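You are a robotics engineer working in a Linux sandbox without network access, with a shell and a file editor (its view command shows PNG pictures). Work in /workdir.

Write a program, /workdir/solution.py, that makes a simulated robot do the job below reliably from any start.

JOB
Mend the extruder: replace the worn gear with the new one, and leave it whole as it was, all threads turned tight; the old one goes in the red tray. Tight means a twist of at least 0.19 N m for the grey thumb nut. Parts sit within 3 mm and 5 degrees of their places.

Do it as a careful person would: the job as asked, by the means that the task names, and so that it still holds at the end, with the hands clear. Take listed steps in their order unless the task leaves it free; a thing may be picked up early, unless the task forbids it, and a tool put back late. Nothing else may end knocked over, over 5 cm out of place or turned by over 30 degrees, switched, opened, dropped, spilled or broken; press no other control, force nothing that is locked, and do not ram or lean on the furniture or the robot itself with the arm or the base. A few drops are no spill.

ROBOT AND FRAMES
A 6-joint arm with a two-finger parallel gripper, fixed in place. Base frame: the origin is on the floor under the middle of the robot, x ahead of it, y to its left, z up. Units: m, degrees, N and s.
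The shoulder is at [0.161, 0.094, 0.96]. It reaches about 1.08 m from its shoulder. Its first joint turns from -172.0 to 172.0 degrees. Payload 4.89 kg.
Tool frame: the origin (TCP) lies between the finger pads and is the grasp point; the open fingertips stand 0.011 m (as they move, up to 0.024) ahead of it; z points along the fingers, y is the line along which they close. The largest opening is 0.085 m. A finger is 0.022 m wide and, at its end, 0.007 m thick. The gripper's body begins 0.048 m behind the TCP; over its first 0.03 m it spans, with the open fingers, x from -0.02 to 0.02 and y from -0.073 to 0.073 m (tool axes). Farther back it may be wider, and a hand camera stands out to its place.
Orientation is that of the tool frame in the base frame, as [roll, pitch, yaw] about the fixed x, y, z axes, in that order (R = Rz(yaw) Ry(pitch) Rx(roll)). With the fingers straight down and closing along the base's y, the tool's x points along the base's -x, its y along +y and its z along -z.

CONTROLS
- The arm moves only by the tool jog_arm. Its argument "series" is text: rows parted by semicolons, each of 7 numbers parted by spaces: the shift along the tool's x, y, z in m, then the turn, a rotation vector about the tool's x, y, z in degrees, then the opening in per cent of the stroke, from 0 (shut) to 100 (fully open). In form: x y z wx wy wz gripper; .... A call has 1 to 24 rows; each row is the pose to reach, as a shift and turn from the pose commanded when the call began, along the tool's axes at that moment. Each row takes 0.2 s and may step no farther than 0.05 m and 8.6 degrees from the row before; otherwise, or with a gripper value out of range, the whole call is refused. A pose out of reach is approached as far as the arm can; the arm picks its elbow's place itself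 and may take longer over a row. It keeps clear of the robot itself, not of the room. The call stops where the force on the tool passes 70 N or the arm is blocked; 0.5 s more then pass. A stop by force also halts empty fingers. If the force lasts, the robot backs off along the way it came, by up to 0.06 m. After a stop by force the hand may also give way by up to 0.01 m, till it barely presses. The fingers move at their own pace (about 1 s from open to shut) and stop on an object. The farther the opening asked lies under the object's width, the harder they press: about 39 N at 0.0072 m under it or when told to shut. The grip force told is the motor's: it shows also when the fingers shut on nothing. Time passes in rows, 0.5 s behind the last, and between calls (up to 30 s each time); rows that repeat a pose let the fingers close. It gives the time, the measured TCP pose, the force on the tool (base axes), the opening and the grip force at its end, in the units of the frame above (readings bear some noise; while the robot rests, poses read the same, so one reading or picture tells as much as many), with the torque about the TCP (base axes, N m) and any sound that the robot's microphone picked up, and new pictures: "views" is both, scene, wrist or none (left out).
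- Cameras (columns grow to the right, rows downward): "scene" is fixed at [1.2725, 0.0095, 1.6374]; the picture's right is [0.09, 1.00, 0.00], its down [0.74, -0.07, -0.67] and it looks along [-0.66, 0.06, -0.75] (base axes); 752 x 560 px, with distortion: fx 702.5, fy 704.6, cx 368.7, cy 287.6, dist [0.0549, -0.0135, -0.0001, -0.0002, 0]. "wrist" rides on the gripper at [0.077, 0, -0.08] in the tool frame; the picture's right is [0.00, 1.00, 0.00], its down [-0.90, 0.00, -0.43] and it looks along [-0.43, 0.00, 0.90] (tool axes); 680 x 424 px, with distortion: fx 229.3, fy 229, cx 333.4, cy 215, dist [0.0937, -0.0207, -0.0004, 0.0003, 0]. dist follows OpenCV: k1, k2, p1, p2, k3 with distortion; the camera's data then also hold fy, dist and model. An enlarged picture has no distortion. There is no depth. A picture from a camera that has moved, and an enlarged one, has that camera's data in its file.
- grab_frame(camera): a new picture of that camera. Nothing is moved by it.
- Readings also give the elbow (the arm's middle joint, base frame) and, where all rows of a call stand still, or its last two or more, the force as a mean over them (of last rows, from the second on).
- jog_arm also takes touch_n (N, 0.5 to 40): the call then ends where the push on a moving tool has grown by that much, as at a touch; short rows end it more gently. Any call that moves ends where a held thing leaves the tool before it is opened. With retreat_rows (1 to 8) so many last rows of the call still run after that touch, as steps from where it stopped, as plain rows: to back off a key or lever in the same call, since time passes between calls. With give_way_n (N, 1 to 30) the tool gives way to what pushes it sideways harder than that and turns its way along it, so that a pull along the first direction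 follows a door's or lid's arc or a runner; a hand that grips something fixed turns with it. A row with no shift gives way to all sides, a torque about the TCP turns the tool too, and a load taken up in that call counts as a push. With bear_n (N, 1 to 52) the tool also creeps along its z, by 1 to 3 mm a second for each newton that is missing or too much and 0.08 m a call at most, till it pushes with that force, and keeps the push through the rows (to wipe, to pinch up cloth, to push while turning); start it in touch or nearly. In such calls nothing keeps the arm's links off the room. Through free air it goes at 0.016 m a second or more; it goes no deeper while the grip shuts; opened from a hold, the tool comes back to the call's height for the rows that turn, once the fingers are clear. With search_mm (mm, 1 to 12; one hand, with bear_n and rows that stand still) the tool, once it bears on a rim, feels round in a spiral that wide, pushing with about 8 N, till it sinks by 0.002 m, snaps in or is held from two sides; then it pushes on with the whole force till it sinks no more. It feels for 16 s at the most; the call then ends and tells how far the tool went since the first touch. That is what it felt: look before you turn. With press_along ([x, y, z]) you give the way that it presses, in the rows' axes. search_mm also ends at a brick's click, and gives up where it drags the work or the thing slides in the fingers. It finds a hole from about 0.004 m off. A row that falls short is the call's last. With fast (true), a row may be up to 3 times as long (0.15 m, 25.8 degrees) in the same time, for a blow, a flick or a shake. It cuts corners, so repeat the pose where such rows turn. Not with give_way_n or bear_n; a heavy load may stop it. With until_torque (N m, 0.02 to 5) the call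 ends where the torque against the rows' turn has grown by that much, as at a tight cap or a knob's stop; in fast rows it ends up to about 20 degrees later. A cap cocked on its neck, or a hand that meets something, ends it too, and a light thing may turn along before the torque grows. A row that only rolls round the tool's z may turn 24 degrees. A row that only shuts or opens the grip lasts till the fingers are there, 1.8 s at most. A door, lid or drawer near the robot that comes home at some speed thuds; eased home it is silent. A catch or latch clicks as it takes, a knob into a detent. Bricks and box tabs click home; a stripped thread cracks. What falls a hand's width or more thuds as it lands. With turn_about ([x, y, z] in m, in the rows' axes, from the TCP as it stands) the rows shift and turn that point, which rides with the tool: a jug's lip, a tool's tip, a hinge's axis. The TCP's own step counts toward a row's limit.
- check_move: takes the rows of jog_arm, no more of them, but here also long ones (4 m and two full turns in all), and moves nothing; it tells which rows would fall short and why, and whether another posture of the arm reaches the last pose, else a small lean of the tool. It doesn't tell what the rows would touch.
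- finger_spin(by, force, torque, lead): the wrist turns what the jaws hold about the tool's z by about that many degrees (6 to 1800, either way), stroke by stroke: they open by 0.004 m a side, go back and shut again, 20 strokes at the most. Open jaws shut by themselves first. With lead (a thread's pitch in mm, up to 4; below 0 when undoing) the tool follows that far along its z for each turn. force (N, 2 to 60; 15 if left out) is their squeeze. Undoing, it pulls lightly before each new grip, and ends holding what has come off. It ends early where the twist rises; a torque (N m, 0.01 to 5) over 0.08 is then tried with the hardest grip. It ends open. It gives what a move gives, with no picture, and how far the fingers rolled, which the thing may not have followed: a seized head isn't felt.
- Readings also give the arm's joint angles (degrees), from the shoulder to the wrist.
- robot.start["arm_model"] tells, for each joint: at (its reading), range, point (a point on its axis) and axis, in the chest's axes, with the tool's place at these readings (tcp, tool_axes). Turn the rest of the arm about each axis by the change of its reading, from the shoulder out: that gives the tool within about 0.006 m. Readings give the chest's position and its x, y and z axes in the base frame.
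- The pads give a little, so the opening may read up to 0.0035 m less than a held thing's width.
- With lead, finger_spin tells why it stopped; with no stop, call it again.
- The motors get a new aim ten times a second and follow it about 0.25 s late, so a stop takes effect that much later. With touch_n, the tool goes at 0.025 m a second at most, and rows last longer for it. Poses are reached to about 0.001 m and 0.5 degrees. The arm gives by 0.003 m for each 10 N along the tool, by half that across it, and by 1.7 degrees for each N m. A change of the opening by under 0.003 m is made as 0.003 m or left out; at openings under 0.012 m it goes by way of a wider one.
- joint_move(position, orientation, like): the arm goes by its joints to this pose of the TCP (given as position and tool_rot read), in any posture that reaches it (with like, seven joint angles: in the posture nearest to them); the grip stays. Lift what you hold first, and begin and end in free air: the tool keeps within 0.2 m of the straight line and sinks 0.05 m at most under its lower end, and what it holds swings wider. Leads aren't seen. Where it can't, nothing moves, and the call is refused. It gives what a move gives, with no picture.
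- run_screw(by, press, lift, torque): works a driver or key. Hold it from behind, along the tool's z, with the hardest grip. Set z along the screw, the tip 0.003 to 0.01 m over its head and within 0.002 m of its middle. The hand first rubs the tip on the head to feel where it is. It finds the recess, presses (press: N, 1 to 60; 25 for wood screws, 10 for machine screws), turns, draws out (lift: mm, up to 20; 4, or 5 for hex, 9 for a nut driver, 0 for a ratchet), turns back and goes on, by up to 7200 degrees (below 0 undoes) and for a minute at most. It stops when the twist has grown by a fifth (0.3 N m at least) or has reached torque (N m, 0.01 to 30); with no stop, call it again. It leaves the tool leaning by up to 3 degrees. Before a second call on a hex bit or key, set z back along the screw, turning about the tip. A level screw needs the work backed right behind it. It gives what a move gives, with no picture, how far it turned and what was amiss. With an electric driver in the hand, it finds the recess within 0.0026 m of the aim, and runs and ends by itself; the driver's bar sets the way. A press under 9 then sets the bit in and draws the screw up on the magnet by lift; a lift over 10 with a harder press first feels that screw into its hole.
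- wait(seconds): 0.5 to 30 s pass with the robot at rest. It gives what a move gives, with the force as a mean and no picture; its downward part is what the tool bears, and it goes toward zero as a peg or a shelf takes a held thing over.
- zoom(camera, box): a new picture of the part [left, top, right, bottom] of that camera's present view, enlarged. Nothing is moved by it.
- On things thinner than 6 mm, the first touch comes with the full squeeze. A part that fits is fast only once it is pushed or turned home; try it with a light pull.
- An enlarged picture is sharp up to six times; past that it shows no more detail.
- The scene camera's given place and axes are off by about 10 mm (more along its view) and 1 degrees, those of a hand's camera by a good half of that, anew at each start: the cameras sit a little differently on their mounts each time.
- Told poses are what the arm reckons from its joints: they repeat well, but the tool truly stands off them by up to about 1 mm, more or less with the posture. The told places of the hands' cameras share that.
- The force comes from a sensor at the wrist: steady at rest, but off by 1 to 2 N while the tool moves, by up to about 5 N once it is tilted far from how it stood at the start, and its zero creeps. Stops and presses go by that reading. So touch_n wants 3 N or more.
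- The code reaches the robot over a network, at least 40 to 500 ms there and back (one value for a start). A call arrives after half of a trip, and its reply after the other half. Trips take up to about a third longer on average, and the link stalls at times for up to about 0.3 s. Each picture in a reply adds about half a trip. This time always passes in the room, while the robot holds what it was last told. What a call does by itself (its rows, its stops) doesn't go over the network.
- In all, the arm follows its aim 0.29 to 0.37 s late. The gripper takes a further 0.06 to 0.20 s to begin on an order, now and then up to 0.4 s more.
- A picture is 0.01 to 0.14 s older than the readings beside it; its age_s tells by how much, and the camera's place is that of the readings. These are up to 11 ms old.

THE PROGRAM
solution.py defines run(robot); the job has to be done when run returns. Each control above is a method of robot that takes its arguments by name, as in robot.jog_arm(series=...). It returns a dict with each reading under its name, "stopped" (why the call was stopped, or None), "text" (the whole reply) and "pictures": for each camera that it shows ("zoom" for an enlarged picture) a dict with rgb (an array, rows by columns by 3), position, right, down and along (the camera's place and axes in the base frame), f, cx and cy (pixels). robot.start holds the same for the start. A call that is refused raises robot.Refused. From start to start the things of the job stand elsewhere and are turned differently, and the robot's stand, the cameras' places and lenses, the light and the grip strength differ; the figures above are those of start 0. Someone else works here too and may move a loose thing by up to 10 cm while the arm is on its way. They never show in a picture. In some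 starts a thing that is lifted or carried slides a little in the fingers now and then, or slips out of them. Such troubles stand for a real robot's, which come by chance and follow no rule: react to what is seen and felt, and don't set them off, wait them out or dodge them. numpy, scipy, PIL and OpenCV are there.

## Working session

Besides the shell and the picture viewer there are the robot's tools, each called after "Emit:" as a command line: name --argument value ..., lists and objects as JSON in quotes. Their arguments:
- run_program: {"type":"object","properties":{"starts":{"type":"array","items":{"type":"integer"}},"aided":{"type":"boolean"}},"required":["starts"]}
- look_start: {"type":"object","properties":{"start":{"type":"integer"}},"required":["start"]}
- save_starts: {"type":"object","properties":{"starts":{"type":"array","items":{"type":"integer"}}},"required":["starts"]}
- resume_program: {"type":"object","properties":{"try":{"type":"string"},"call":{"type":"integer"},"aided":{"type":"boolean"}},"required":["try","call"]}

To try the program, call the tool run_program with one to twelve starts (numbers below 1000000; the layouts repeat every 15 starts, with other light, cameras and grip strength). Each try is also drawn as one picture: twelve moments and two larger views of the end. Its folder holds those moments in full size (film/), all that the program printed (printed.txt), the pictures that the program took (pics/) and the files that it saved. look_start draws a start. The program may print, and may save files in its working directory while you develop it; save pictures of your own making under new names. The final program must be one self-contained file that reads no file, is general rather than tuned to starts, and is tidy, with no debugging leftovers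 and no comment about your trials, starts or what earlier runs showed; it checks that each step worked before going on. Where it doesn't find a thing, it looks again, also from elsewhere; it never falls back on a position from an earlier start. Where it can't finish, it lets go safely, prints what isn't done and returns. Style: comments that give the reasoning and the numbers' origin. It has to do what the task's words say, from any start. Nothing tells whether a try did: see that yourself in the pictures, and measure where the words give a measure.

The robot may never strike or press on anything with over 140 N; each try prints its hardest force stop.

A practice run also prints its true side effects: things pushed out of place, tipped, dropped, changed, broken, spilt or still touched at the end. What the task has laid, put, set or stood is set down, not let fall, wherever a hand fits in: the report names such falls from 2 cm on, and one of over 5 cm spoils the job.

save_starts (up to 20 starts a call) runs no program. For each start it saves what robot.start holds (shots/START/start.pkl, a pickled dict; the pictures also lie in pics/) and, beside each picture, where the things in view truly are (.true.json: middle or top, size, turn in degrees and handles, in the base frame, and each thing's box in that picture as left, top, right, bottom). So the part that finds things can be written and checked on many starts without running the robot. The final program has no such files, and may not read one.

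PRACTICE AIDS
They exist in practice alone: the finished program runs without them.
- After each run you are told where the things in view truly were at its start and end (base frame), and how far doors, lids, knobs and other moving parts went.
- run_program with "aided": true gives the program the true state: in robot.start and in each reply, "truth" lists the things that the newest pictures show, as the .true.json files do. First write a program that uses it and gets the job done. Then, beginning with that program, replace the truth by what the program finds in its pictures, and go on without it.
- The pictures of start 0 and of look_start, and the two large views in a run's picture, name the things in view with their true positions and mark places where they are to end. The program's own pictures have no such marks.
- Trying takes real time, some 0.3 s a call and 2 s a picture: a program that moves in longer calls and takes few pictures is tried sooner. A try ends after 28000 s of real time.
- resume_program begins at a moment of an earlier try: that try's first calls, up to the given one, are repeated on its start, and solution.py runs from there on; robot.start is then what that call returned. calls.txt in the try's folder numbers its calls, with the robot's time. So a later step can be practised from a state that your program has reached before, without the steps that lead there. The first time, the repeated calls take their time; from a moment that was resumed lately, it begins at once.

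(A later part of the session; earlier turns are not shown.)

```bash
cd /workdir && wc -l dev/main.py && sed -n 1,420p dev/main.py
```

```text
1226 dev/main.py
"""Mend the extruder: swap its worn gear for the new one.

The thumb nuts, the bridge and the ball bearing come off and wait on the bench,
the worn gear goes into the red tray, and the stack is built up again round the
new gear. Every part is found with the wrist camera just before it is needed.

Lengths are in m and angles in degrees. A pose is [x, y, z, yaw] in the base
frame, with z at the underside of the thing. Sizes and colours of the parts are
measured ones; no place on the bench is taken for granted.
"""
import itertools
from dataclasses import dataclass
from typing import Callable

import cv2
import numpy as np
from scipy.ndimage import gaussian_filter1d
from scipy.optimize import least_squares
from scipy.spatial.transform import Rotation

UP = np.array([0.0, 0.0, 1.0])

BENCH_GUESS = 0.80   # usual bench height; it only aims the first looks, then the height is felt
TRAVEL = 0.16        # TCP over the bench: a held gear hangs 0.037 lower and clears the studs by 0.02
STUD = 0.054         # each stud from the extruder's middle
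SHAFT = 0.008        # the gear's shaft from that middle
PITCH = 0.001        # of the studs' thread, which holds a nut by six turns
TIGHT = 0.28         # N m: well over the 0.19 asked, well under the 0.5 that turns the loose extruder


class Mishap(Exception):
    """A step went wrong, but it can be tried again."""


class GiveUp(Exception):
    """The job cannot be finished."""


def spin(yaw):
    return Rotation.from_euler('z', yaw, degrees=True).as_matrix()


def wrap(angle, period=360.0):
    return (angle + period / 2) % period - period / 2


def world(pose, points):
    """Base-frame places of points given in the frame of a pose."""
    return pose[:3] + np.asarray(points, float) @ spin(pose[3]).T


def local(pose, points):
    """Places in the frame of a pose of points given in the base frame."""
    return (np.asarray(points, float) - pose[:3]) @ spin(pose[3])


def apart(a, b):
    """Level distance between two points or poses."""
    return np.hypot(a[0] - b[0], a[1] - b[1])


def direction(a, b):
    """The yaw that points from one point or pose to another."""
    return np.degrees(np.arctan2(b[1] - a[1], b[0] - a[0]))


# --------------------------------------------------------------------- colours

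class Tones:
    """Logarithmic colour, in which shade and exposure leave the two hue axes alone."""

    def __init__(self, rgb):
        r, g, b = np.moveaxis(np.log(rgb + 8.0), -1, 0)   # the 8 keeps grain out of the dark tones
        self.light = (r + g + b) / 3
        self.warm = r - b              # bridge -0.8, grey 0, wood 0.5, deck 1.6; a cast adds 0.1
        self.lime = g - (r + b) / 2    # seal and tray -0.7, wood 0, new gear 0.5


def blue(t):
    return (t.warm < -0.3) & (t.lime < 0.15)


def green(t):
    return (t.lime > 0.2) & (t.warm < 0.3)


def red(t):
    return (t.lime < -0.22) & (t.warm > 0.4)


def orange(t):
    return (t.warm > 0.55) & (t.lime > 0.09)


def brass(t):
    return (t.warm > 0.4) & (t.lime > 0.03)


def wooden(t):
    return (abs(t.warm - 0.55) < 0.3) & (abs(t.lime) < 0.1)


def grey(t):
    return (abs(t.warm) < 0.3) & (abs(t.lime) < 0.14)


def pale(t):
    """Grey like the worn gear (light 4.8 and more), not like the extruder's base plate (4.3 to 4.6)."""
    return grey(t) & (t.light > 4.55)


def other_than(colour):
    return lambda t: ~colour(t)


# ---------------------------------------------------------------------- shapes

def ring(inner, outer):
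    return lambda u, v: (np.hypot(u, v) >= inner) & (np.hypot(u, v) < outer)


def bars(u0, u1, v0, v1):
    """A rectangle together with its mirror images in both axes."""
    return lambda u, v: (abs(u) >= u0) & (abs(u) < u1) & (abs(v) >= v0) & (abs(v) < v1)


def quarters(region, colour):
    """A patch cut in four: each has to fit, which the corner of some larger thing won't."""
    return [(lambda u, v, a=a, b=b: region(u, v) & (a * u > 0) & (b * v > 0), colour) for a in (-1, 1) for b in (-1, 1)]


def circle(radius, height):
    """Outline (points and outward normals) of a circle on a top face."""
    angles = np.linspace(0, 2 * np.pi, 48, endpoint=False)
    normals = np.column_stack([np.cos(angles), np.sin(angles), 0 * angles])
    return lambda eye: (radius * normals + height * UP, normals)


def slab(half, low, high, corner=0.003):
    """Outline of a block; a side that faces the eye ends at its lower edge, the others at the top."""
    def outline(eye):
        points, normals = [], []
        for axis, sign in itertools.product((0, 1), (1, -1)):
            normal, along = sign * np.eye(3)[axis], np.eye(3)[1 - axis]
            middle = half[axis] * normal + (low if eye @ normal > half[axis] else high) * UP
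            for s in np.linspace(-1, 1, 24) * (half[1 - axis] - corner):
                points.append(middle + s * along)
                normals.append(normal)
        return np.array(points), np.array(normals)
    return outline


def bridge_outline(eye):
    """The long sides, and that half of the nearer stud hole's rim which hides the hole's wall."""
    points, normals = slab((0.068, 0.014), 0.008, 0.008)(eye)
    sides = normals[:, 1] != 0
    hole = np.array([np.copysign(STUD, eye[0]), 0, 0])
    rim, outwards = circle(0.0037, 0.008)(eye)
    near = outwards @ (eye - hole) > 0
    return np.r_[points[sides], hole + rim[near]], np.r_[normals[sides], -outwards[near]]


@dataclass
class Shape:
    """How a thing looks from above."""
    face: float                # height of the face that is looked at
    span: float                # radius that holds all the patches
    patches: list              # (region, colour) pairs for the coarse search
    outline: Callable = None   # edges for the fine fit,
    edge: Callable = None      # told by the tones just inside and just outside
    oblong: bool = False


# The fine fits use the nut's brass insert, the bearing's red seal and the gears' bore.
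NUT = Shape(0.014, 0.013, [(ring(0.0033, 0.0045), brass), *quarters(ring(0.0055, 0.011), grey)],
            circle(0.00475, 0.014), lambda i, o: (i.warm > o.warm + 0.25) & (o.warm < 0.4))
# A dropped nut may stand on its rim, 0.014 long in the way of its axis (u) and 0.026 across.
NUT_ON_RIM = Shape(0.013, 0.02, [(bars(0, 0.006, 0, 0.012), grey), (bars(0, 0.006, 0.015, 0.018), wooden),
                                 *quarters(bars(0.01, 0.017, 0, 0.01), wooden)], oblong=True)
BEARING = Shape(0.007, 0.012, [(ring(0.0066, 0.0085), red), (ring(0, 0.0055), other_than(red)),
                               (ring(0.0097, 0.011), other_than(red))],
                circle(0.009, 0.007), lambda i, o: i.lime < o.lime - 0.2)
NEW_GEAR, WORN_GEAR = (
    Shape(0.011, 0.04, [(ring(0.008, 0.024), colour), (ring(0.033, 0.04), other_than(colour))],
          circle(0.0042, 0.022), lambda i, o: i.light < o.light - 0.12) for colour in (green, pale))
# Glare can turn the bridge's ends grey, and the nuts cover them.
BRIDGE = Shape(0.008, 0.085, [(bars(0, 0.038, 0.005, 0.012), blue),
                              (bars(0.04, 0.066, 0.005, 0.011), lambda t: blue(t) | grey(t)),
                              (bars(0, 0.066, 0.02, 0.026), other_than(blue)),
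                              (bars(0.073, 0.08, 0, 0.014), other_than(blue))],
               bridge_outline, lambda i, o: blue(i) & (~blue(o) | (o.light < i.light - 0.4)), oblong=True)
# The extruder is measured by its orange deck, whose edges show at every stage of the job.
DECK = Shape(0.055, 0.085, [(bars(0.035, 0.063, 0.022, 0.032), orange),
                            (bars(0, 0.063, 0.038, 0.046), other_than(orange)),
                            (bars(0.07, 0.078, 0.018, 0.032), other_than(orange))],
             slab((0.0658, 0.0338), 0.049, 0.0543),
             lambda i, o: orange(i) & (o.lime < 0.6 * i.lime) & ~blue(o), oblong=True)
TRAY = Shape(0.02, 0.082, [(bars(0, 0.048, 0.036, 0.046), red), (bars(0.041, 0.051, 0, 0.043), red),
                           (bars(0, 0.05, 0.055, 0.063), other_than(red)),
                           (bars(0.06, 0.068, 0, 0.045), other_than(red))],
             slab((0.055, 0.05), 0.02, 0.02, corner=0.012), lambda i, o: red(i) & ~red(o), oblong=True)


# ---------------------------------------------------------------------- seeing

def camera_axes(picture):
    return np.column_stack([picture['right'], picture['down'], picture['along']])


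def project(lens, eye, axes, points):
    """Pixels of base-frame points, by OpenCV's lens model."""
    ray = (np.asarray(points, float) - eye) @ axes
    depth = np.maximum(ray[..., 2], 1e-3)
    x, y = ray[..., 0] / depth, ray[..., 1] / depth
    k1, k2, p1, p2, _ = lens.get('dist', (0, 0, 0, 0, 0))
    r2 = np.minimum(x * x + y * y, 4.0)   # beyond the picture's corners the polynomial would fold back
    gain = 1 + k1 * r2 + k2 * r2 * r2
    x, y = (x * gain + 2 * p1 * x * y + p2 * (r2 + 2 * x * x),
            y * gain + 2 * p2 * x * y + p1 * (r2 + 2 * y * y))
    return np.stack([lens['f'] * x + lens['cx'], lens.get('fy', lens['f']) * y + lens['cy']], -1)


class View:
    """A picture, and the place and axes of the camera that took it."""

    def __init__(self, picture, eye=None, axes=None):
        self.picture = picture
        self.rgb = cv2.GaussianBlur(picture['rgb'].astype(np.float32), (0, 0), 0.6)
        self.eye = np.array(picture['position'], float) if eye is None else eye
        self.axes = camera_axes(picture) if axes is None else axes

    def sample(self, points):
        """Colours at a 2-D array of points; NaN outside the picture."""
        pixels = project(self.picture, self.eye, self.axes, points).astype(np.float32)
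        return cv2.remap(self.rgb, pixels[..., 0], pixels[..., 1], cv2.INTER_LINEAR,
                         borderValue=(np.nan,) * 3)

    def plan(self, centre, half, cell):
        """The level square round centre as a grid of points and their colours."""
        steps = np.arange(-half, half, cell)
        u, v = np.meshgrid(steps, steps, indexing='ij')
        points = centre + np.stack([u, v, 0 * u], -1)
        return points, self.sample(points)

    def slide(self, point, height):
        """The place at another height that shows in the same pixel as the point."""
        return self.eye + (point - self.eye) * (height - self.eye[2]) / (point[2] - self.eye[2])

    def search(self, shape, near, radius, avoid=()):
        """Best match of the shape within radius of near, but not at the poses to avoid.

        Gives its pose and a score: about 1 in full view, under 0.25 where nothing is like it.
        """
        cell = shape.span / 32
        centre = near[:3] + shape.face * UP
        points, rgb = self.plan(centre, radius + shape.span, cell)
        tones = Tones(rgb)
        masks = [colour(tones).astype(np.float32) for _, colour in shape.patches]
        allowed = np.linalg.norm(points - centre, axis=-1) <= radius
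        for pose in avoid:
            allowed &= np.linalg.norm(points - self.slide(pose[:3] + shape.face * UP, centre[2]), axis=-1) > 0.015
        x, y = np.meshgrid(*[np.arange(-32, 33) * cell] * 2, indexing='ij')
        best, best_score = None, -1.0
        for yaw in np.arange(-90, 90, 5) if shape.oblong else [0]:
            u, v, _ = np.moveaxis(np.stack([x, y, 0 * x], -1) @ spin(yaw), -1, 0)
            kernels = [region(u, v).astype(np.float32) for region, _ in shape.patches]
            shares = [cv2.filter2D(m, -1, k / k.sum()) for m, k in zip(masks, kernels)]
            # Every patch has to fit; the blur picks the middle of a flat top.
            score = np.prod(shares, axis=0) * allowed
            peak = np.unravel_index(cv2.GaussianBlur(score, (0, 0), 1.5).argmax(), score.shape)
            if score[peak] > best_score:
                best, best_score = np.r_[points[peak][:2], near[2], yaw], float(score[peak])
        return best, best_score

    def edges(self, shape, points, normals, reach, pixel):
        """How far along each normal the shape's edge lies; NaN where it doesn't show."""
        steps = np.arange(-reach - 3 * pixel, reach + 3 * pixel, pixel / 2)
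        rgb = self.sample(points[:, None] + steps[:, None] * normals[:, None])
        slope = np.linalg.norm(gaussian_filter1d(rgb, 2.0, axis=1, order=1), axis=2)
        # The steepest place that has the right tones 2.5 pixels to either side, refined by a parabola.
        before, here, after = slope[:, 4:-6], slope[:, 5:-5], slope[:, 6:-4]
        fits = shape.edge(Tones(rgb[:, :-10]), Tones(rgb[:, 10:])) & (here >= before) & (here > after)
        pick = np.arange(len(points)), np.where(fits, here, 0).argmax(axis=1)
        before, here, after = before[pick], here[pick], after[pick]
        vertex = (before - after) / (2 * (before + after - 2 * here) - 1e-9)
        return np.where(fits[pick], steps[pick[1] + 5] + vertex * pixel / 2, np.nan)

    def trace(self, shape, pose, reach):
        """Fit the shape's outline to the edges within reach of a pose. None if too little of it shows."""
        pose = np.array(pose, float)
        pixel = np.linalg.norm(self.eye - pose[:3] - shape.face * UP) / self.picture['f']
        for reach in (reach, reach / 2, 0.001):
            points, normals = shape.outline(local(pose, self.eye))
            lever = np.cross(points, normals)[:, 2] / 0.05
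            normals = normals @ spin(pose[3]).T
            gaps = self.edges(shape, world(pose, points), normals, reach, pixel)
            seen = np.isfinite(gaps)
            # Unknowns: shift, turn (as an arc at 0.05 m) and the swelling that blur gives to all edges.
            model, gaps = np.column_stack([normals[:, :2], lever, np.ones(len(lever))])[seen], gaps[seen]
            damping = np.diag([0.01, 0.01, 0.01, 4.0])
            weights = np.ones(len(gaps))
            for scale in np.geomspace(reach, max(0.6 * pixel, 0.0003), 12):   # stray edges fade out
                step = np.linalg.solve(model.T * weights @ model + damping, model.T * weights @ gaps)
                weights = 1 / (1 + ((gaps - model @ step) / scale) ** 2) ** 2
            pose += [step[0], step[1], 0, np.degrees(step[2] / 0.05)]
        # Each unknown of the pose has to rest on several well-fitting edge points.
        good = model[weights > 0.2, :3 if shape.oblong else 2]
        self.quality = (len(good), round(float(np.linalg.eigvalsh(good.T @ good)[0]), 1), round(float(step[3]) * 1000, 2))
        return pose if len(good) >= 24 and np.linalg.eigvalsh(good.T @ good)[0] > 3 else None

    def find(self, shape, near, radius, avoid=()):
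        """Search, then fit. None if the thing isn't there."""
        pose, score = self.search(shape, near, radius, avoid)
        if shape.outline is None:   # with no fit to confirm it, the match has to be a good one
            return pose if score > 0.7 else None
        return self.trace(shape, pose, shape.span / 10 + 0.001) if score > 0.4 else None

    def facing(self, bridge):
        """The bridge's pose with its yaw pointing to the side of the off-centre shaft hole."""
        spots = [[u, v, BRIDGE.face] for u in (-0.002, 0, 0.002) for v in (-0.002, 0, 0.002)]
        rgb = self.sample(np.array([world(bridge, np.add(spots, [u, 0, 0])) for u in (SHAFT, -SHAFT, 0)]))
        ahead, behind = np.linalg.norm(rgb[:2] - rgb[2].mean(axis=0), axis=2).mean(axis=1)
        return np.r_[bridge[:3], wrap(bridge[3] + (180 if behind > ahead else 0))]


class Clutter:
    """A map of how far each point of the bench lies from anything that is not bare wood."""
    CELL = 0.002

    def __init__(self, view, centre, half, spared=None):
        """spared tells the points that belong to the part about to be taken."""
        self.points, rgb = view.plan(centre, half, self.CELL)
        tones = Tones(cv2.GaussianBlur(rgb, (0, 0), 0.7))
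        woody = wooden(tones) & (np.linalg.norm(self.points - centre, axis=-1) < 0.2)
        bare = np.zeros_like(woody) if spared is None else spared(self.points)
        if woody.any():
            # The grain stays within these limits; the floor is as brown, but 0.7 darker.
            light, warm, lime = (abs(t - np.median(t[woody])) for t in (tones.light, tones.warm, tones.lime))
            bare |= (light < 0.42) & (warm < 0.22) & (lime < 0.08)
        self.gaps = cv2.distanceTransform(bare.astype(np.uint8), cv2.DIST_L2, 5) * self.CELL

    def gap(self, points):
        """The least distance of these points from clutter."""
        index = np.round((points - self.points[0, 0])[:, :2] / self.CELL).astype(int)
        return self.gaps[tuple(index.clip(0, len(self.gaps) - 1).T)].min()


class WristCamera:
    """Takes the pictures, and knows how the camera really sits on the hand."""

    def __init__(self, robot, arm):
        self.robot, self.arm = robot, arm
        self.lens = robot.start['pictures']['wrist']
        axes = camera_axes(self.lens)
        self.mount_axes = arm.rotation.T @ axes
        self.mount = (np.array(self.lens['position']) - arm.point) @ axes
        self.error = np.zeros(6)   # shift and turn (rad) of the true mount, in the camera's axes

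    def placed(self, tcp, axes, error):
        """True place and axes of the camera, from the told TCP and camera axes."""
        return tcp + axes @ (self.mount + error[:3]), axes @ Rotation.from_rotvec(error[3:]).as_matrix()

    def view(self, picture):
        return View(picture, *self.placed(self.arm.point, camera_axes(picture), self.error))

    def whole(self):
        return self.view(self.robot.grab_frame(camera='wrist')['pictures']['wrist'])

    def zoom(self, pose, rise, half_u, half_v=None):
        """An enlarged picture of a level rectangle that lies by rise over a pose."""
        corners = [[u * half_u, v * (half_v or half_u), rise] for u in (-1, 1) for v in (-1, 1)]
        eye, axes = self.placed(self.arm.point, self.arm.rotation @ self.mount_axes, self.error)
        pixels = project(self.lens, eye, axes, world(pose, corners))
        size = np.array(self.lens['rgb'].shape[1::-1])
        low, high = np.clip(pixels.min(axis=0), 0, size), np.clip(pixels.max(axis=0), 0, size)
        half = size / 2 * np.clip(((high - low) / size).max(), 1 / 6, 1)   # sharp up to six times
        middle = np.clip((low + high) / 2, half, size - half)
        box = [int(v) for v in np.r_[middle - half, middle + half]]
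        return self.view(self.robot.zoom(camera='wrist', box=box)['pictures']['zoom'])


# ---------------------------------------------------------------------- moving

def tool_axes(yaw, lean):
    """Fingers down; at yaw 0 they close along y, and lean tips them towards +x."""
    return Rotation.from_euler('yz', [180 - lean, yaw], degrees=True).as_matrix()


def fingertip(width):
    """How far the tips stand ahead of the TCP: they swing on 57.5 mm links, from 11 to 24 mm."""
    return np.sqrt(0.0575 ** 2 - (width / 2 - 0.0055) ** 2) - 0.033


class Arm:
    """Moves in the base frame. Rows count from the commanded pose, so that is kept track of."""

    def __init__(self, robot):
        self.robot = robot
        self.foot = np.add(robot.start['chest position'], robot.start['arm_model']['point'][0])
        self.opening = 0.085   # asked for with the next move
        self.read(robot.start)
        self.anchor()

    def read(self, reply):
        self.point = np.array(reply['position'], float)
        self.rotation = Rotation.from_euler('xyz', reply['tool_rot'], degrees=True).as_matrix()
        self.width = reply['gripper_width']
        self.twist = reply['torque'][2]
        self.joints = reply['joint angles']
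        self.stopped = reply['stopped']

    def anchor(self):
        """Take the measured pose for the commanded one."""
        self.aim, self.aim_axes, self.yaw = self.point.copy(), self.rotation.copy(), self.measured_yaw()
        self.lean = np.degrees(np.arcsin(self.rotation[:, 2] @ spin(self.yaw)[:, 0]))

    def measured_yaw(self):
        """Yaw counted through the wrist's whole range: about first joint minus last joint."""
        rough = self.joints[0] - self.joints[6]
        return rough + wrap(np.degrees(np.arctan2(-self.rotation[0, 1], self.rotation[1, 1])) - rough)
```

```bash
cd /workdir && sed -n 420,830p dev/main.py
```

```text
        return rough + wrap(np.degrees(np.arctan2(-self.rotation[0, 1], self.rotation[1, 1])) - rough)

    def heading(self, point):
        """The yaw that points from the arm's foot to a point; the wrist is then in mid range."""
        return direction(self.foot, point)

    def overreach(self, point):
        """How far a point lies beyond the reach of the upright tool.

        From arm_model: upper arm and forearm span 0.817 (0.805 is used), the wrist adds 0.1
        outwards and 0.134 sideways, and its axis lies 0.242 over the TCP.
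        """
        outwards = 0.1 + np.sqrt(0.805 ** 2 - (point[2] + 0.242 - self.foot[2]) ** 2)
        return apart(point, self.foot) - np.hypot(outwards, 0.134)

    def lean_for(self, point, yaw):
        """The lean that brings a far point into reach, by drawing the wrist back."""
        share = max(np.cos(np.radians(yaw - self.heading(point))), 0.5)
        return np.degrees(np.arcsin(np.clip(self.overreach(point) / (0.242 * share), 0, 0.6)))

    def jog(self, rows, **until):
        percent = np.clip(self.opening / 0.085 * 100, 0, 100)
        series = '; '.join(' '.join(f'{v:.6f}' for v in (*row, percent)) for row in rows)
        self.read(self.robot.jog_arm(series=series, **until))
        if self.stopped and 'left the tool' in self.stopped:
            self.anchor()
            raise Mishap('it slipped out of the fingers')

    def grip(self, opening):
        self.opening = opening
        self.jog([np.zeros(6)] * 2)

    def line(self, point, yaw, lean, step, **until):
        """Go straight to a pose. Tells whether the arm got there without a stop."""
        goal = np.r_[point, yaw, lean]
        while True:
            start = np.r_[self.aim, self.yaw, self.lean]
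            way = goal - start
            count = int(np.ceil(max(np.linalg.norm(way[:3]) / step, np.hypot(*way[3:]) / 7, 1)))
            poses = [start + way * (i + 1) / count for i in range(min(count, 24))]
            self.jog([np.r_[(p[:3] - self.aim) @ self.aim_axes,
                            Rotation.from_matrix(self.aim_axes.T @ tool_axes(*p[3:])).as_rotvec(degrees=True)]
                      for p in poses], **until)
            reached = poses[-1]
            if self.stopped:   # the commanded pose then lies on the line, as far as the tool got
                share = (self.point - start[:3]) @ way[:3] / max(way[:3] @ way[:3], 1e-12)
                reached = start + way * np.clip(share, 0, 1)
            self.aim, self.yaw, self.lean = reached[:3], reached[3], reached[4]
            self.aim_axes = tool_axes(self.yaw, self.lean)
            if self.stopped and not self.on_aim():
                self.anchor()
            if self.stopped or count <= 24:
                return not self.stopped

    def on_aim(self):
        """Poses are reached to about 1 mm and 0.5 degrees; twice that means that the count is off."""
        turn = Rotation.from_matrix(self.aim_axes.T @ self.rotation).magnitude()
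        return np.linalg.norm(self.point - self.aim) < 0.002 and np.degrees(turn) < 1.0

    def move(self, point, yaw, lean):
        """Move through free air."""
        for _ in range(3):
            if not self.line(point, yaw, lean, 0.04):
                raise Mishap(f'the arm met something ({self.stopped})')
            if self.on_aim():
                return
            self.anchor()
        raise Mishap('the place is out of reach')

    def settle(self, point, yaw, lean):
        """Come to rest at a point. A move lands some 0.3 mm off at random, so a bad one is made again."""
        self.move(point, yaw, lean)
        for _ in range(2):
            if apart(self.point, point) < 0.00055:
                return
            self.move(point + 0.004 * UP, yaw, lean)
            self.move(point, yaw, lean)

    def feel(self, height, force, step=0.002):
        """Go straight up or down to a height. Tells whether something was met on the way."""
        return not self.line(np.r_[self.aim[:2], height], self.yaw, self.lean, step, touch_n=force)

    def roll_room(self, sense):
        """The turn left to the wrist, anticlockwise (sense 1) or clockwise (-1), to 10 short of its stop."""
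        return self.joints[6] + 165 * sense

    def roll(self, angle, lead=0.0, step=23.5, **until):
        """Turn the upright tool anticlockwise, rising by lead each turn. Gives the angle made."""
        count = int(np.clip(np.ceil(abs(angle) / step), 1, 24))
        angle = np.clip(angle, -count * step, count * step)
        self.jog([np.array([0, 0, -lead / 360, 0, 0, -1]) * angle * (i + 1) / count for i in range(count)],
                 **until)
        if self.stopped:   # the commanded pose is then the measured one
            before = self.yaw
            self.anchor()
            return self.yaw - before
        self.yaw += angle
        self.aim = self.aim + lead * angle / 360 * UP
        self.aim_axes = self.aim_axes @ spin(-angle)
        if 'bear_n' in until:   # the tool has found its own height
            self.aim[2] = self.point[2]
        return angle


# --------------------------------------------------------------------- the job

@dataclass(eq=False)
class Part:
    name: str
    shape: Shape
    radius: float    # half of its breadth
    width: float     # where the jaws take it; a gear is taken by its hub
    tips: float      # height of the fingertips over its underside while it is held
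    top: float       # its own height
    along: float     # its seat: place along the extruder,
    seat: float      # height over the bench,
    pin: float       # and height of the tip of the pin that it goes over
    seated: bool = True       # whether it is on that pin
    pose: np.ndarray = None   # where it was last seen

    @property
    def opening(self):
        return self.width + 0.012

    @property
    def hold(self):
        """Height of the TCP over its underside while it is held."""
        return self.tips + fingertip(self.width)

    @property
    def spine(self):
        """Points along its middle line."""
        return [[u, 0, 0] for u in (np.linspace(-0.055, 0.055, 9) if self.shape.oblong else [0])]

    def covers(self, points):
        """Which of these points the part hides from above, with 6 mm for shadow and a slanting view."""
        offsets = local(self.pose, points)[..., None, :2] - np.array(self.spine)[:, :2]
        return np.linalg.norm(offsets, axis=-1).min(axis=-1) < self.radius + 0.006


# Corners of the fingers, their links, the gripper's body and the camera, in the tool frame.
HAND = np.array([[x, side * y, z] for side in (-1, 1) for x, y, z in [
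    (-0.011, 0.03, 0.022), (0.011, 0.03, 0.022), (-0.02, 0.05, -0.015), (0.02, 0.05, -0.015),
    (-0.02, 0.073, -0.048), (0.02, 0.073, -0.048), (-0.04, 0.03, -0.07), (0.06, 0.03, -0.06),
    (0.06, 0, -0.06), (0.1, 0.03, -0.06), (0.1, 0, -0.06)]])


class Job:
    def __init__(self, robot):
        self.robot = robot
        self.arm = Arm(robot)
        self.camera = WristCamera(robot, self.arm)
        self.bench = BENCH_GUESS
        self.extruder = None   # its pose; the yaw points from its middle to the shaft
        self.tray = None
        self.held = None       # the part in the hand,
        self.grasp = None      # its place in the tool frame and its yaw from the tool's,
        self.level = 0.0       # and the tool's lean at which it hangs level
        self.tried = []        # grips that have failed on the part in work
        self.nuts = [Part(f'{name} thumb nut', NUT, 0.013, 0.026, 0.002, 0.014, along, 0.095, 0.103)
                     for name, along in (('first', STUD), ('second', -STUD))]
        self.bridge = Part('bridge', BRIDGE, 0.014, 0.028, 0.001, 0.008, 0, 0.087, 0.103)
        self.bearing = Part('ball bearing', BEARING, 0.011, 0.022, 0.001, 0.007, SHAFT, 0.080, 0.093)
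        self.worn = Part('worn gear', WORN_GEAR, 0.0285, 0.022, 0.013, 0.022, SHAFT, 0.058, 0.093)
        self.new = Part('new gear', NEW_GEAR, 0.0285, 0.022, 0.013, 0.022, SHAFT, 0.058, 0.093, seated=False)
        self.steps = ([(self.park, part) for part in (*self.nuts, self.bridge, self.bearing)]
                      + [(self.discard, self.worn)]
                      + [(self.fit, part) for part in (self.new, self.bearing, self.bridge, *self.nuts[::-1])])

    # ---- getting about

    def rise(self):
        arm = self.arm
        point = np.r_[arm.aim[:2], self.bench + TRAVEL]
        if arm.aim[2] < point[2] - 0.003:
            arm.move(point, arm.yaw, max(arm.lean, arm.lean_for(point, arm.yaw)))

    def hover(self, place, yaw=None, height=TRAVEL, lean=0.0):
        """Go over a place at a height that clears the extruder, leaning more if the reach needs it."""
        self.rise()
        point = np.r_[place[:2], self.bench + height]
        yaw = self.arm.heading(point) if yaw is None else yaw
        self.arm.move(point, yaw, max(lean, self.arm.lean_for(point, yaw)))

    def look_at(self, place, turn=0, height=0.19):
        """Stand upright over a place, or as near as the arm reaches, turned away from its heading."""
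        outwards = place[:2] - self.arm.foot[:2]
        beyond = max(self.arm.overreach(np.r_[place[:2], self.bench + height]), 0)
        self.hover(place[:2] - beyond * outwards / np.linalg.norm(outwards), self.arm.heading(place) + turn, height)

    def work_yaw(self):
        """Jaws closing along the extruder, camera on the robot's side of it."""
        return wrap(self.extruder[3] + 90, 180)

    def seat_of(self, part):
        return np.r_[world(self.extruder, [part.along, 0, part.seat]), self.extruder[3]]

    def room(self, point, yaw, lean=0.0):
        """Gap between the hand in this pose and the box that holds the extruder's deck and stack."""
        corners = local(self.extruder, point + HAND @ tool_axes(yaw, max(lean, self.arm.lean_for(point, yaw))).T)
        return (abs(corners) - [0.068, 0.034, 0.11]).max(axis=1).min()

    def best_grip(self, part, pose, clutter=None):
        """The tool's yaw, and the place along the part, that leave most room round the hand."""
        heading = self.arm.heading(pose)
        if part.shape.oblong:
            turns = [wrap(pose[3] + flip - heading) for flip in (0, 180)]
            grips = [(heading + turn, along) for turn in turns if abs(turn) < 150 for along in (0, 0.024, -0.024)]
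        else:   # a leaning tool only gains reach if it points outwards
            span = 30 if self.arm.overreach(pose[:3] + TRAVEL * UP) > 0 else 105
            grips = [(heading + turn, 0) for turn in range(-span, span + 1, 15)]
        fingers = [[u, side * (part.opening / 2 + v), 0]
                   for u in (-0.009, 0, 0.009) for v in (0.002, 0.009) for side in (-1, 1)]

        def merit(grip):
            """Room counts up to about 0.01; of equal grips, the central one with least turning wins."""
            yaw, along = grip
            place = world(pose, [along, 0, part.hold])
            gap = clutter.gap(world(np.r_[place, yaw], fingers)) if clutter else 0
            tried = sum(apart(place, other) < 0.005 and abs(wrap(yaw - other[3], 180)) < 25 for other in self.tried)
            return (3 * min(self.room(place, yaw), 0.012) + min(gap, 0.01) - 0.05 * tried
                    - 1e-5 * abs(yaw - self.arm.yaw) - 0.1 * abs(along))
        return max(grips, key=merit)

    # ---- finding things

    def sightings(self, shape, near, avoid=()):
        """Rough poses of a thing, likeliest first, from looks farther and farther afield."""
        yield near
        avoid = list(avoid)
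        small = shape.span < 0.02   # then it shows well only in an enlarged picture
        level = np.r_[near[:2], near[2] if self.extruder is None else self.bench, 0]
        tiles = sorted(itertools.product((0, -0.16, 0.16), repeat=2), key=np.linalg.norm)
        for shift in (tiles[0], None, *tiles[1:]):
            if shift is None:
                centre, radius = level, 0.25 if small else 0.5
                view = View(self.robot.grab_frame(camera='scene')['pictures']['scene'])
            else:
                centre, radius = level + [*shift, 0, 0], 0.12 if small else 0.4
                self.look_at(centre, height=0.24)
                view = self.camera.zoom(centre, shape.face, radius) if small else self.camera.whole()
            for _ in range(2):
                pose, score = view.search(shape, centre, radius, avoid)
                if score < 0.25:
                    break
                yield pose
                avoid.append(pose)

    def locate(self, name, shape, near, avoid=()):
        """Find a loose thing and measure it from above. Gives its pose and the view."""
        for guess in self.sightings(shape, near, avoid):
            for turn in (0, 60):   # what hides or dazzles from one side need not from another
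                self.look_at(guess, turn)
                view = self.camera.zoom(guess, shape.face, 0.07 + shape.span / 2)
                pose = view.find(shape, guess, 0.05, avoid)
                if pose is not None:
                    return (view.facing(pose) if shape is BRIDGE else pose), view
        raise GiveUp(f'the {name} is nowhere to be seen')

    def twins(self, part):
        """Where the other nut is, so that it isn't taken for this one."""
        return [self.seat_of(nut) if nut.seated else nut.pose
                for nut in self.nuts if part in self.nuts and nut is not part]

    def triangulate(self, part, near):
        """The pose of a part within 0.08 of a place, at whatever height it lies. None if it isn't there."""
        shape, near = part.shape, np.r_[near[:2], self.bench, 0]
        views, best, found = [], 0.2, None
        for turn in (-50, 50):
            self.look_at(near, turn)
            views.append(self.camera.zoom(near, 0.05, 0.07 + shape.span))
        for level in np.arange(0, 0.11, 0.012):   # the two views agree only near the right height
            one, score = views[0].search(shape, near + [0, 0, level, 0], 0.08, self.twins(part))
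            other, second = views[1].search(shape, one, 0.007)
            if score * second > best:
                faces = [pose[:3] + shape.face * UP for pose in (one, other)]
                heights = faces[0][2] + np.arange(-0.02, 0.02, 0.0005)
                height = min(heights, key=lambda z: apart(*(v.slide(f, z) for v, f in zip(views, faces))))
                best, found = score * second, np.r_[views[0].slide(faces[0], height) - shape.face * UP, one[3]]
        return found

    def hunt(self, part):
        """Find out where a part has got to: onto its pin, onto something else, or onto the bench.

        It is sought under the hand, where it last stood, and on the extruder. Anywhere else it
        would lie on the bench, where locate finds it.
        """
        places = [self.arm.aim, part.pose, self.extruder]
        fresh = [place for i, place in enumerate(places) if all(apart(place, other) > 0.03 for other in places[:i])]
        poses = (self.triangulate(part, place) for place in fresh)
        part.pose = next((pose for pose in poses if pose is not None), np.r_[part.pose[:2], self.bench, 0])
        if part.pose[2] < self.bench + 0.003:
            part.pose[2] = self.bench
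        seat = self.seat_of(part)
        part.seated = apart(part.pose, seat) < 0.005 and part.pose[2] > seat[2] - 0.01

    def close_look(self, part, pose, radius):
        """Measure a part that should be within radius of a pose. None if it isn't."""
        if part.shape.oblong:
            view = self.camera.zoom(pose, part.top, 0.072 + radius, 0.018 + radius)
            return view.trace(part.shape, pose, radius)
        view = self.camera.zoom(pose, part.top, 0.012 + radius)
        if part.shape in (NUT, BEARING):
            return view.find(part.shape, pose, radius)
        return view.trace(part.shape, pose, 0.004)   # a gear overfills this view, but its bore shows

    def sight_extruder(self):
        """Measure the extruder anew from where the hand is: it stands loose and shifts under work."""
        pose = self.camera.zoom(self.extruder, DECK.face, 0.078, 0.046).trace(DECK, self.extruder, 0.004)
        if pose is None:
            pose, _ = self.locate('extruder', DECK, self.extruder)
        self.extruder = np.r_[pose[:3], self.extruder[3] + wrap(pose[3] - self.extruder[3], 180)]

    def free_spot(self, part):
        """A pose on bare bench near the extruder, with room for part and fingers; its yaw is the tool's."""
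        front = np.r_[self.extruder[:3], self.work_yaw()]
        wish = np.array([-0.1, 0.08 if part.shape.oblong else -0.06, 0])
        for side in (0, -0.15, 0.15):
            self.look_at(world(front, [-0.04, side, 0]), height=0.22)
            clutter = Clutter(self.camera.whole(), front[:3], 0.4)
            spots = [np.r_[point, front[3] - 90] for point in clutter.points[::3, ::3][clutter.gaps[::3, ::3] > 0.03]]
            gaps = [clutter.gap(world(spot, part.spine)) for spot in spots]
            # Open fingers reach 0.03 from the middle. Up to 0.046, more room is worth ten times the way.
            # A row along the extruder keeps the parts back from the bench's edge.
            costs = [np.linalg.norm((local(front, spot[:3]) - wish) * [4, 1, 0]) - 10 * min(gap, 0.046)
                     for spot, gap in zip(spots, gaps)]
            for i in np.argsort(costs):
                spot = spots[i]
                if gaps[i] > 0.03 and self.arm.overreach(spot[:3] + TRAVEL * UP) < -0.01:
                    spot[3] = self.best_grip(part, spot, clutter)[0]
                    if self.room(spot[:3] + part.hold * UP, spot[3]) > 0.008:
                        return spot
        raise GiveUp('there is no free room on the bench')

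    # ---- the first look

    def survey(self):
        """Find the extruder by its blue bridge, calibrate on it, and note where gear and tray seem to be."""
        scene = View(self.robot.start['pictures']['scene'])
        ahead = np.r_[self.arm.foot[:2] + [0.75, 0], self.bench + self.bridge.seat, 0]   # within easy reach
        near, score = scene.search(BRIDGE, ahead, 0.5)
        for guess in self.sightings(BRIDGE, near if score > 0.25 else ahead):
            self.look_at(guess, height=0.22)
            pose, score = self.camera.zoom(guess, 0, 0.11).search(BRIDGE, guess, 0.08)
            if score > 0.4 and self.calibrate(np.r_[pose[:2], self.bench, pose[3]]):
                break
            self.extruder, self.bench, self.camera.error = None, BENCH_GUESS, np.zeros(6)
        else:
            raise GiveUp('the extruder is nowhere to be seen')
        self.hover(self.extruder, self.work_yaw())
        bridge = self.seat_of(self.bridge)
        self.extruder[3] = self.camera.zoom(bridge, 0, 0.03).facing(bridge)[3]
        views = scene, self.camera.whole()
        self.new.pose, self.tray = (max((view.search(shape, self.extruder, 0.5) for view in views),
                                        key=lambda match: match[1])[0] for shape in (NEW_GEAR, TRAY))

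    def calibrate(self, extruder):
        """Solve for the camera's mount and the extruder's pose from looks at both nuts.

        The told mount is some 6 mm off, and a bore finds its pin only from about 0.7 mm. Turning
        the hand parts the mount's shift from the nuts' place; rising parts it from the mount's tilt.
        """
        self.extruder, rays, arm = extruder, [], self.arm
        for turn, out, side, height in ((0, 0.02, 0, 0.21), (0, 0.03, 0.05, 0.15), (0, 0, -0.054, 0.135),
                                        (75, 0.02, 0.02, 0.16), (145, 0, 0.03, 0.21), (145, 0.03, -0.04, 0.14),
                                        (-80, 0.03, 0, 0.17), (-150, 0.02, 0, 0.15), (-150, 0.03, 0, 0.28)):
            place = world(np.r_[self.extruder[:3], arm.heading(self.extruder) + turn], [out, side, 0])
            self.look_at(place, turn, max(height, TRAVEL))
            if height < TRAVEL:
                arm.move(np.r_[arm.aim[:2], self.bench + height], arm.yaw, 0)
            view = self.camera.zoom(self.extruder, self.nuts[0].seat + NUT.face, 0.082, 0.028)
            for nut in self.nuts:
                pose = view.find(NUT, self.seat_of(nut), 0.02)
                if pose is not None:
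                    ray = (pose[:3] + NUT.face * UP - view.eye) @ view.axes
                    rays.append((arm.point, camera_axes(view.picture), nut, ray))
            if not rays:
                return False
            scatter = self.adjust(rays)
        if len(rays) < 10 or scatter > 0.0006:
            return False
        # No picture tells the camera's height over the fingertips: feel the bridge's top with them.
        arm.opening = 0
        spot = world(self.extruder, [0.025, 0, self.nuts[0].seat + fingertip(0)])
        self.hover(spot, self.work_yaw() + 90)
        arm.move(spot + 0.02 * UP, arm.yaw, 0)
        if not arm.feel(spot[2] - 0.02, 3, step=0.0015):
            return False
        self.adjust(rays, felt=arm.point[2] - fingertip(0) - self.nuts[0].seat)
        return True

    def adjust(self, rays, felt=None):
        """Least squares over all rays, in units of their 0.25 mm scatter. Gives the rms miss."""
        def misses(x):
            result = []
            for tcp, told_axes, nut, ray in rays:
                eye, axes = self.camera.placed(tcp, told_axes, x[:6])
                top, ray = world(x[6:], [nut.along, 0, nut.seat + NUT.face]), axes @ ray
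                result += list((eye + ray * (top[2] - eye[2]) / ray[2] - top)[:2] / 0.00025)
            return result

        def residuals(x):   # the mount's priors are its stated errors
            priors = np.r_[x[:3] / 0.006, x[3:6] / np.radians(0.7), (x[9] - self.extruder[3]) / 10]
            height = (x[8] - BENCH_GUESS) / 0.02 if felt is None else (x[8] - felt) / 0.0001
            return np.r_[misses(x), priors, height]

        x = least_squares(residuals, np.r_[self.camera.error, self.extruder], x_scale='jac').x
        self.camera.error, self.extruder, self.bench = x[:6], x[6:], x[8]
        return 0.00025 * np.sqrt(np.mean(np.square(misses(x))))

    # ---- taking hold
```

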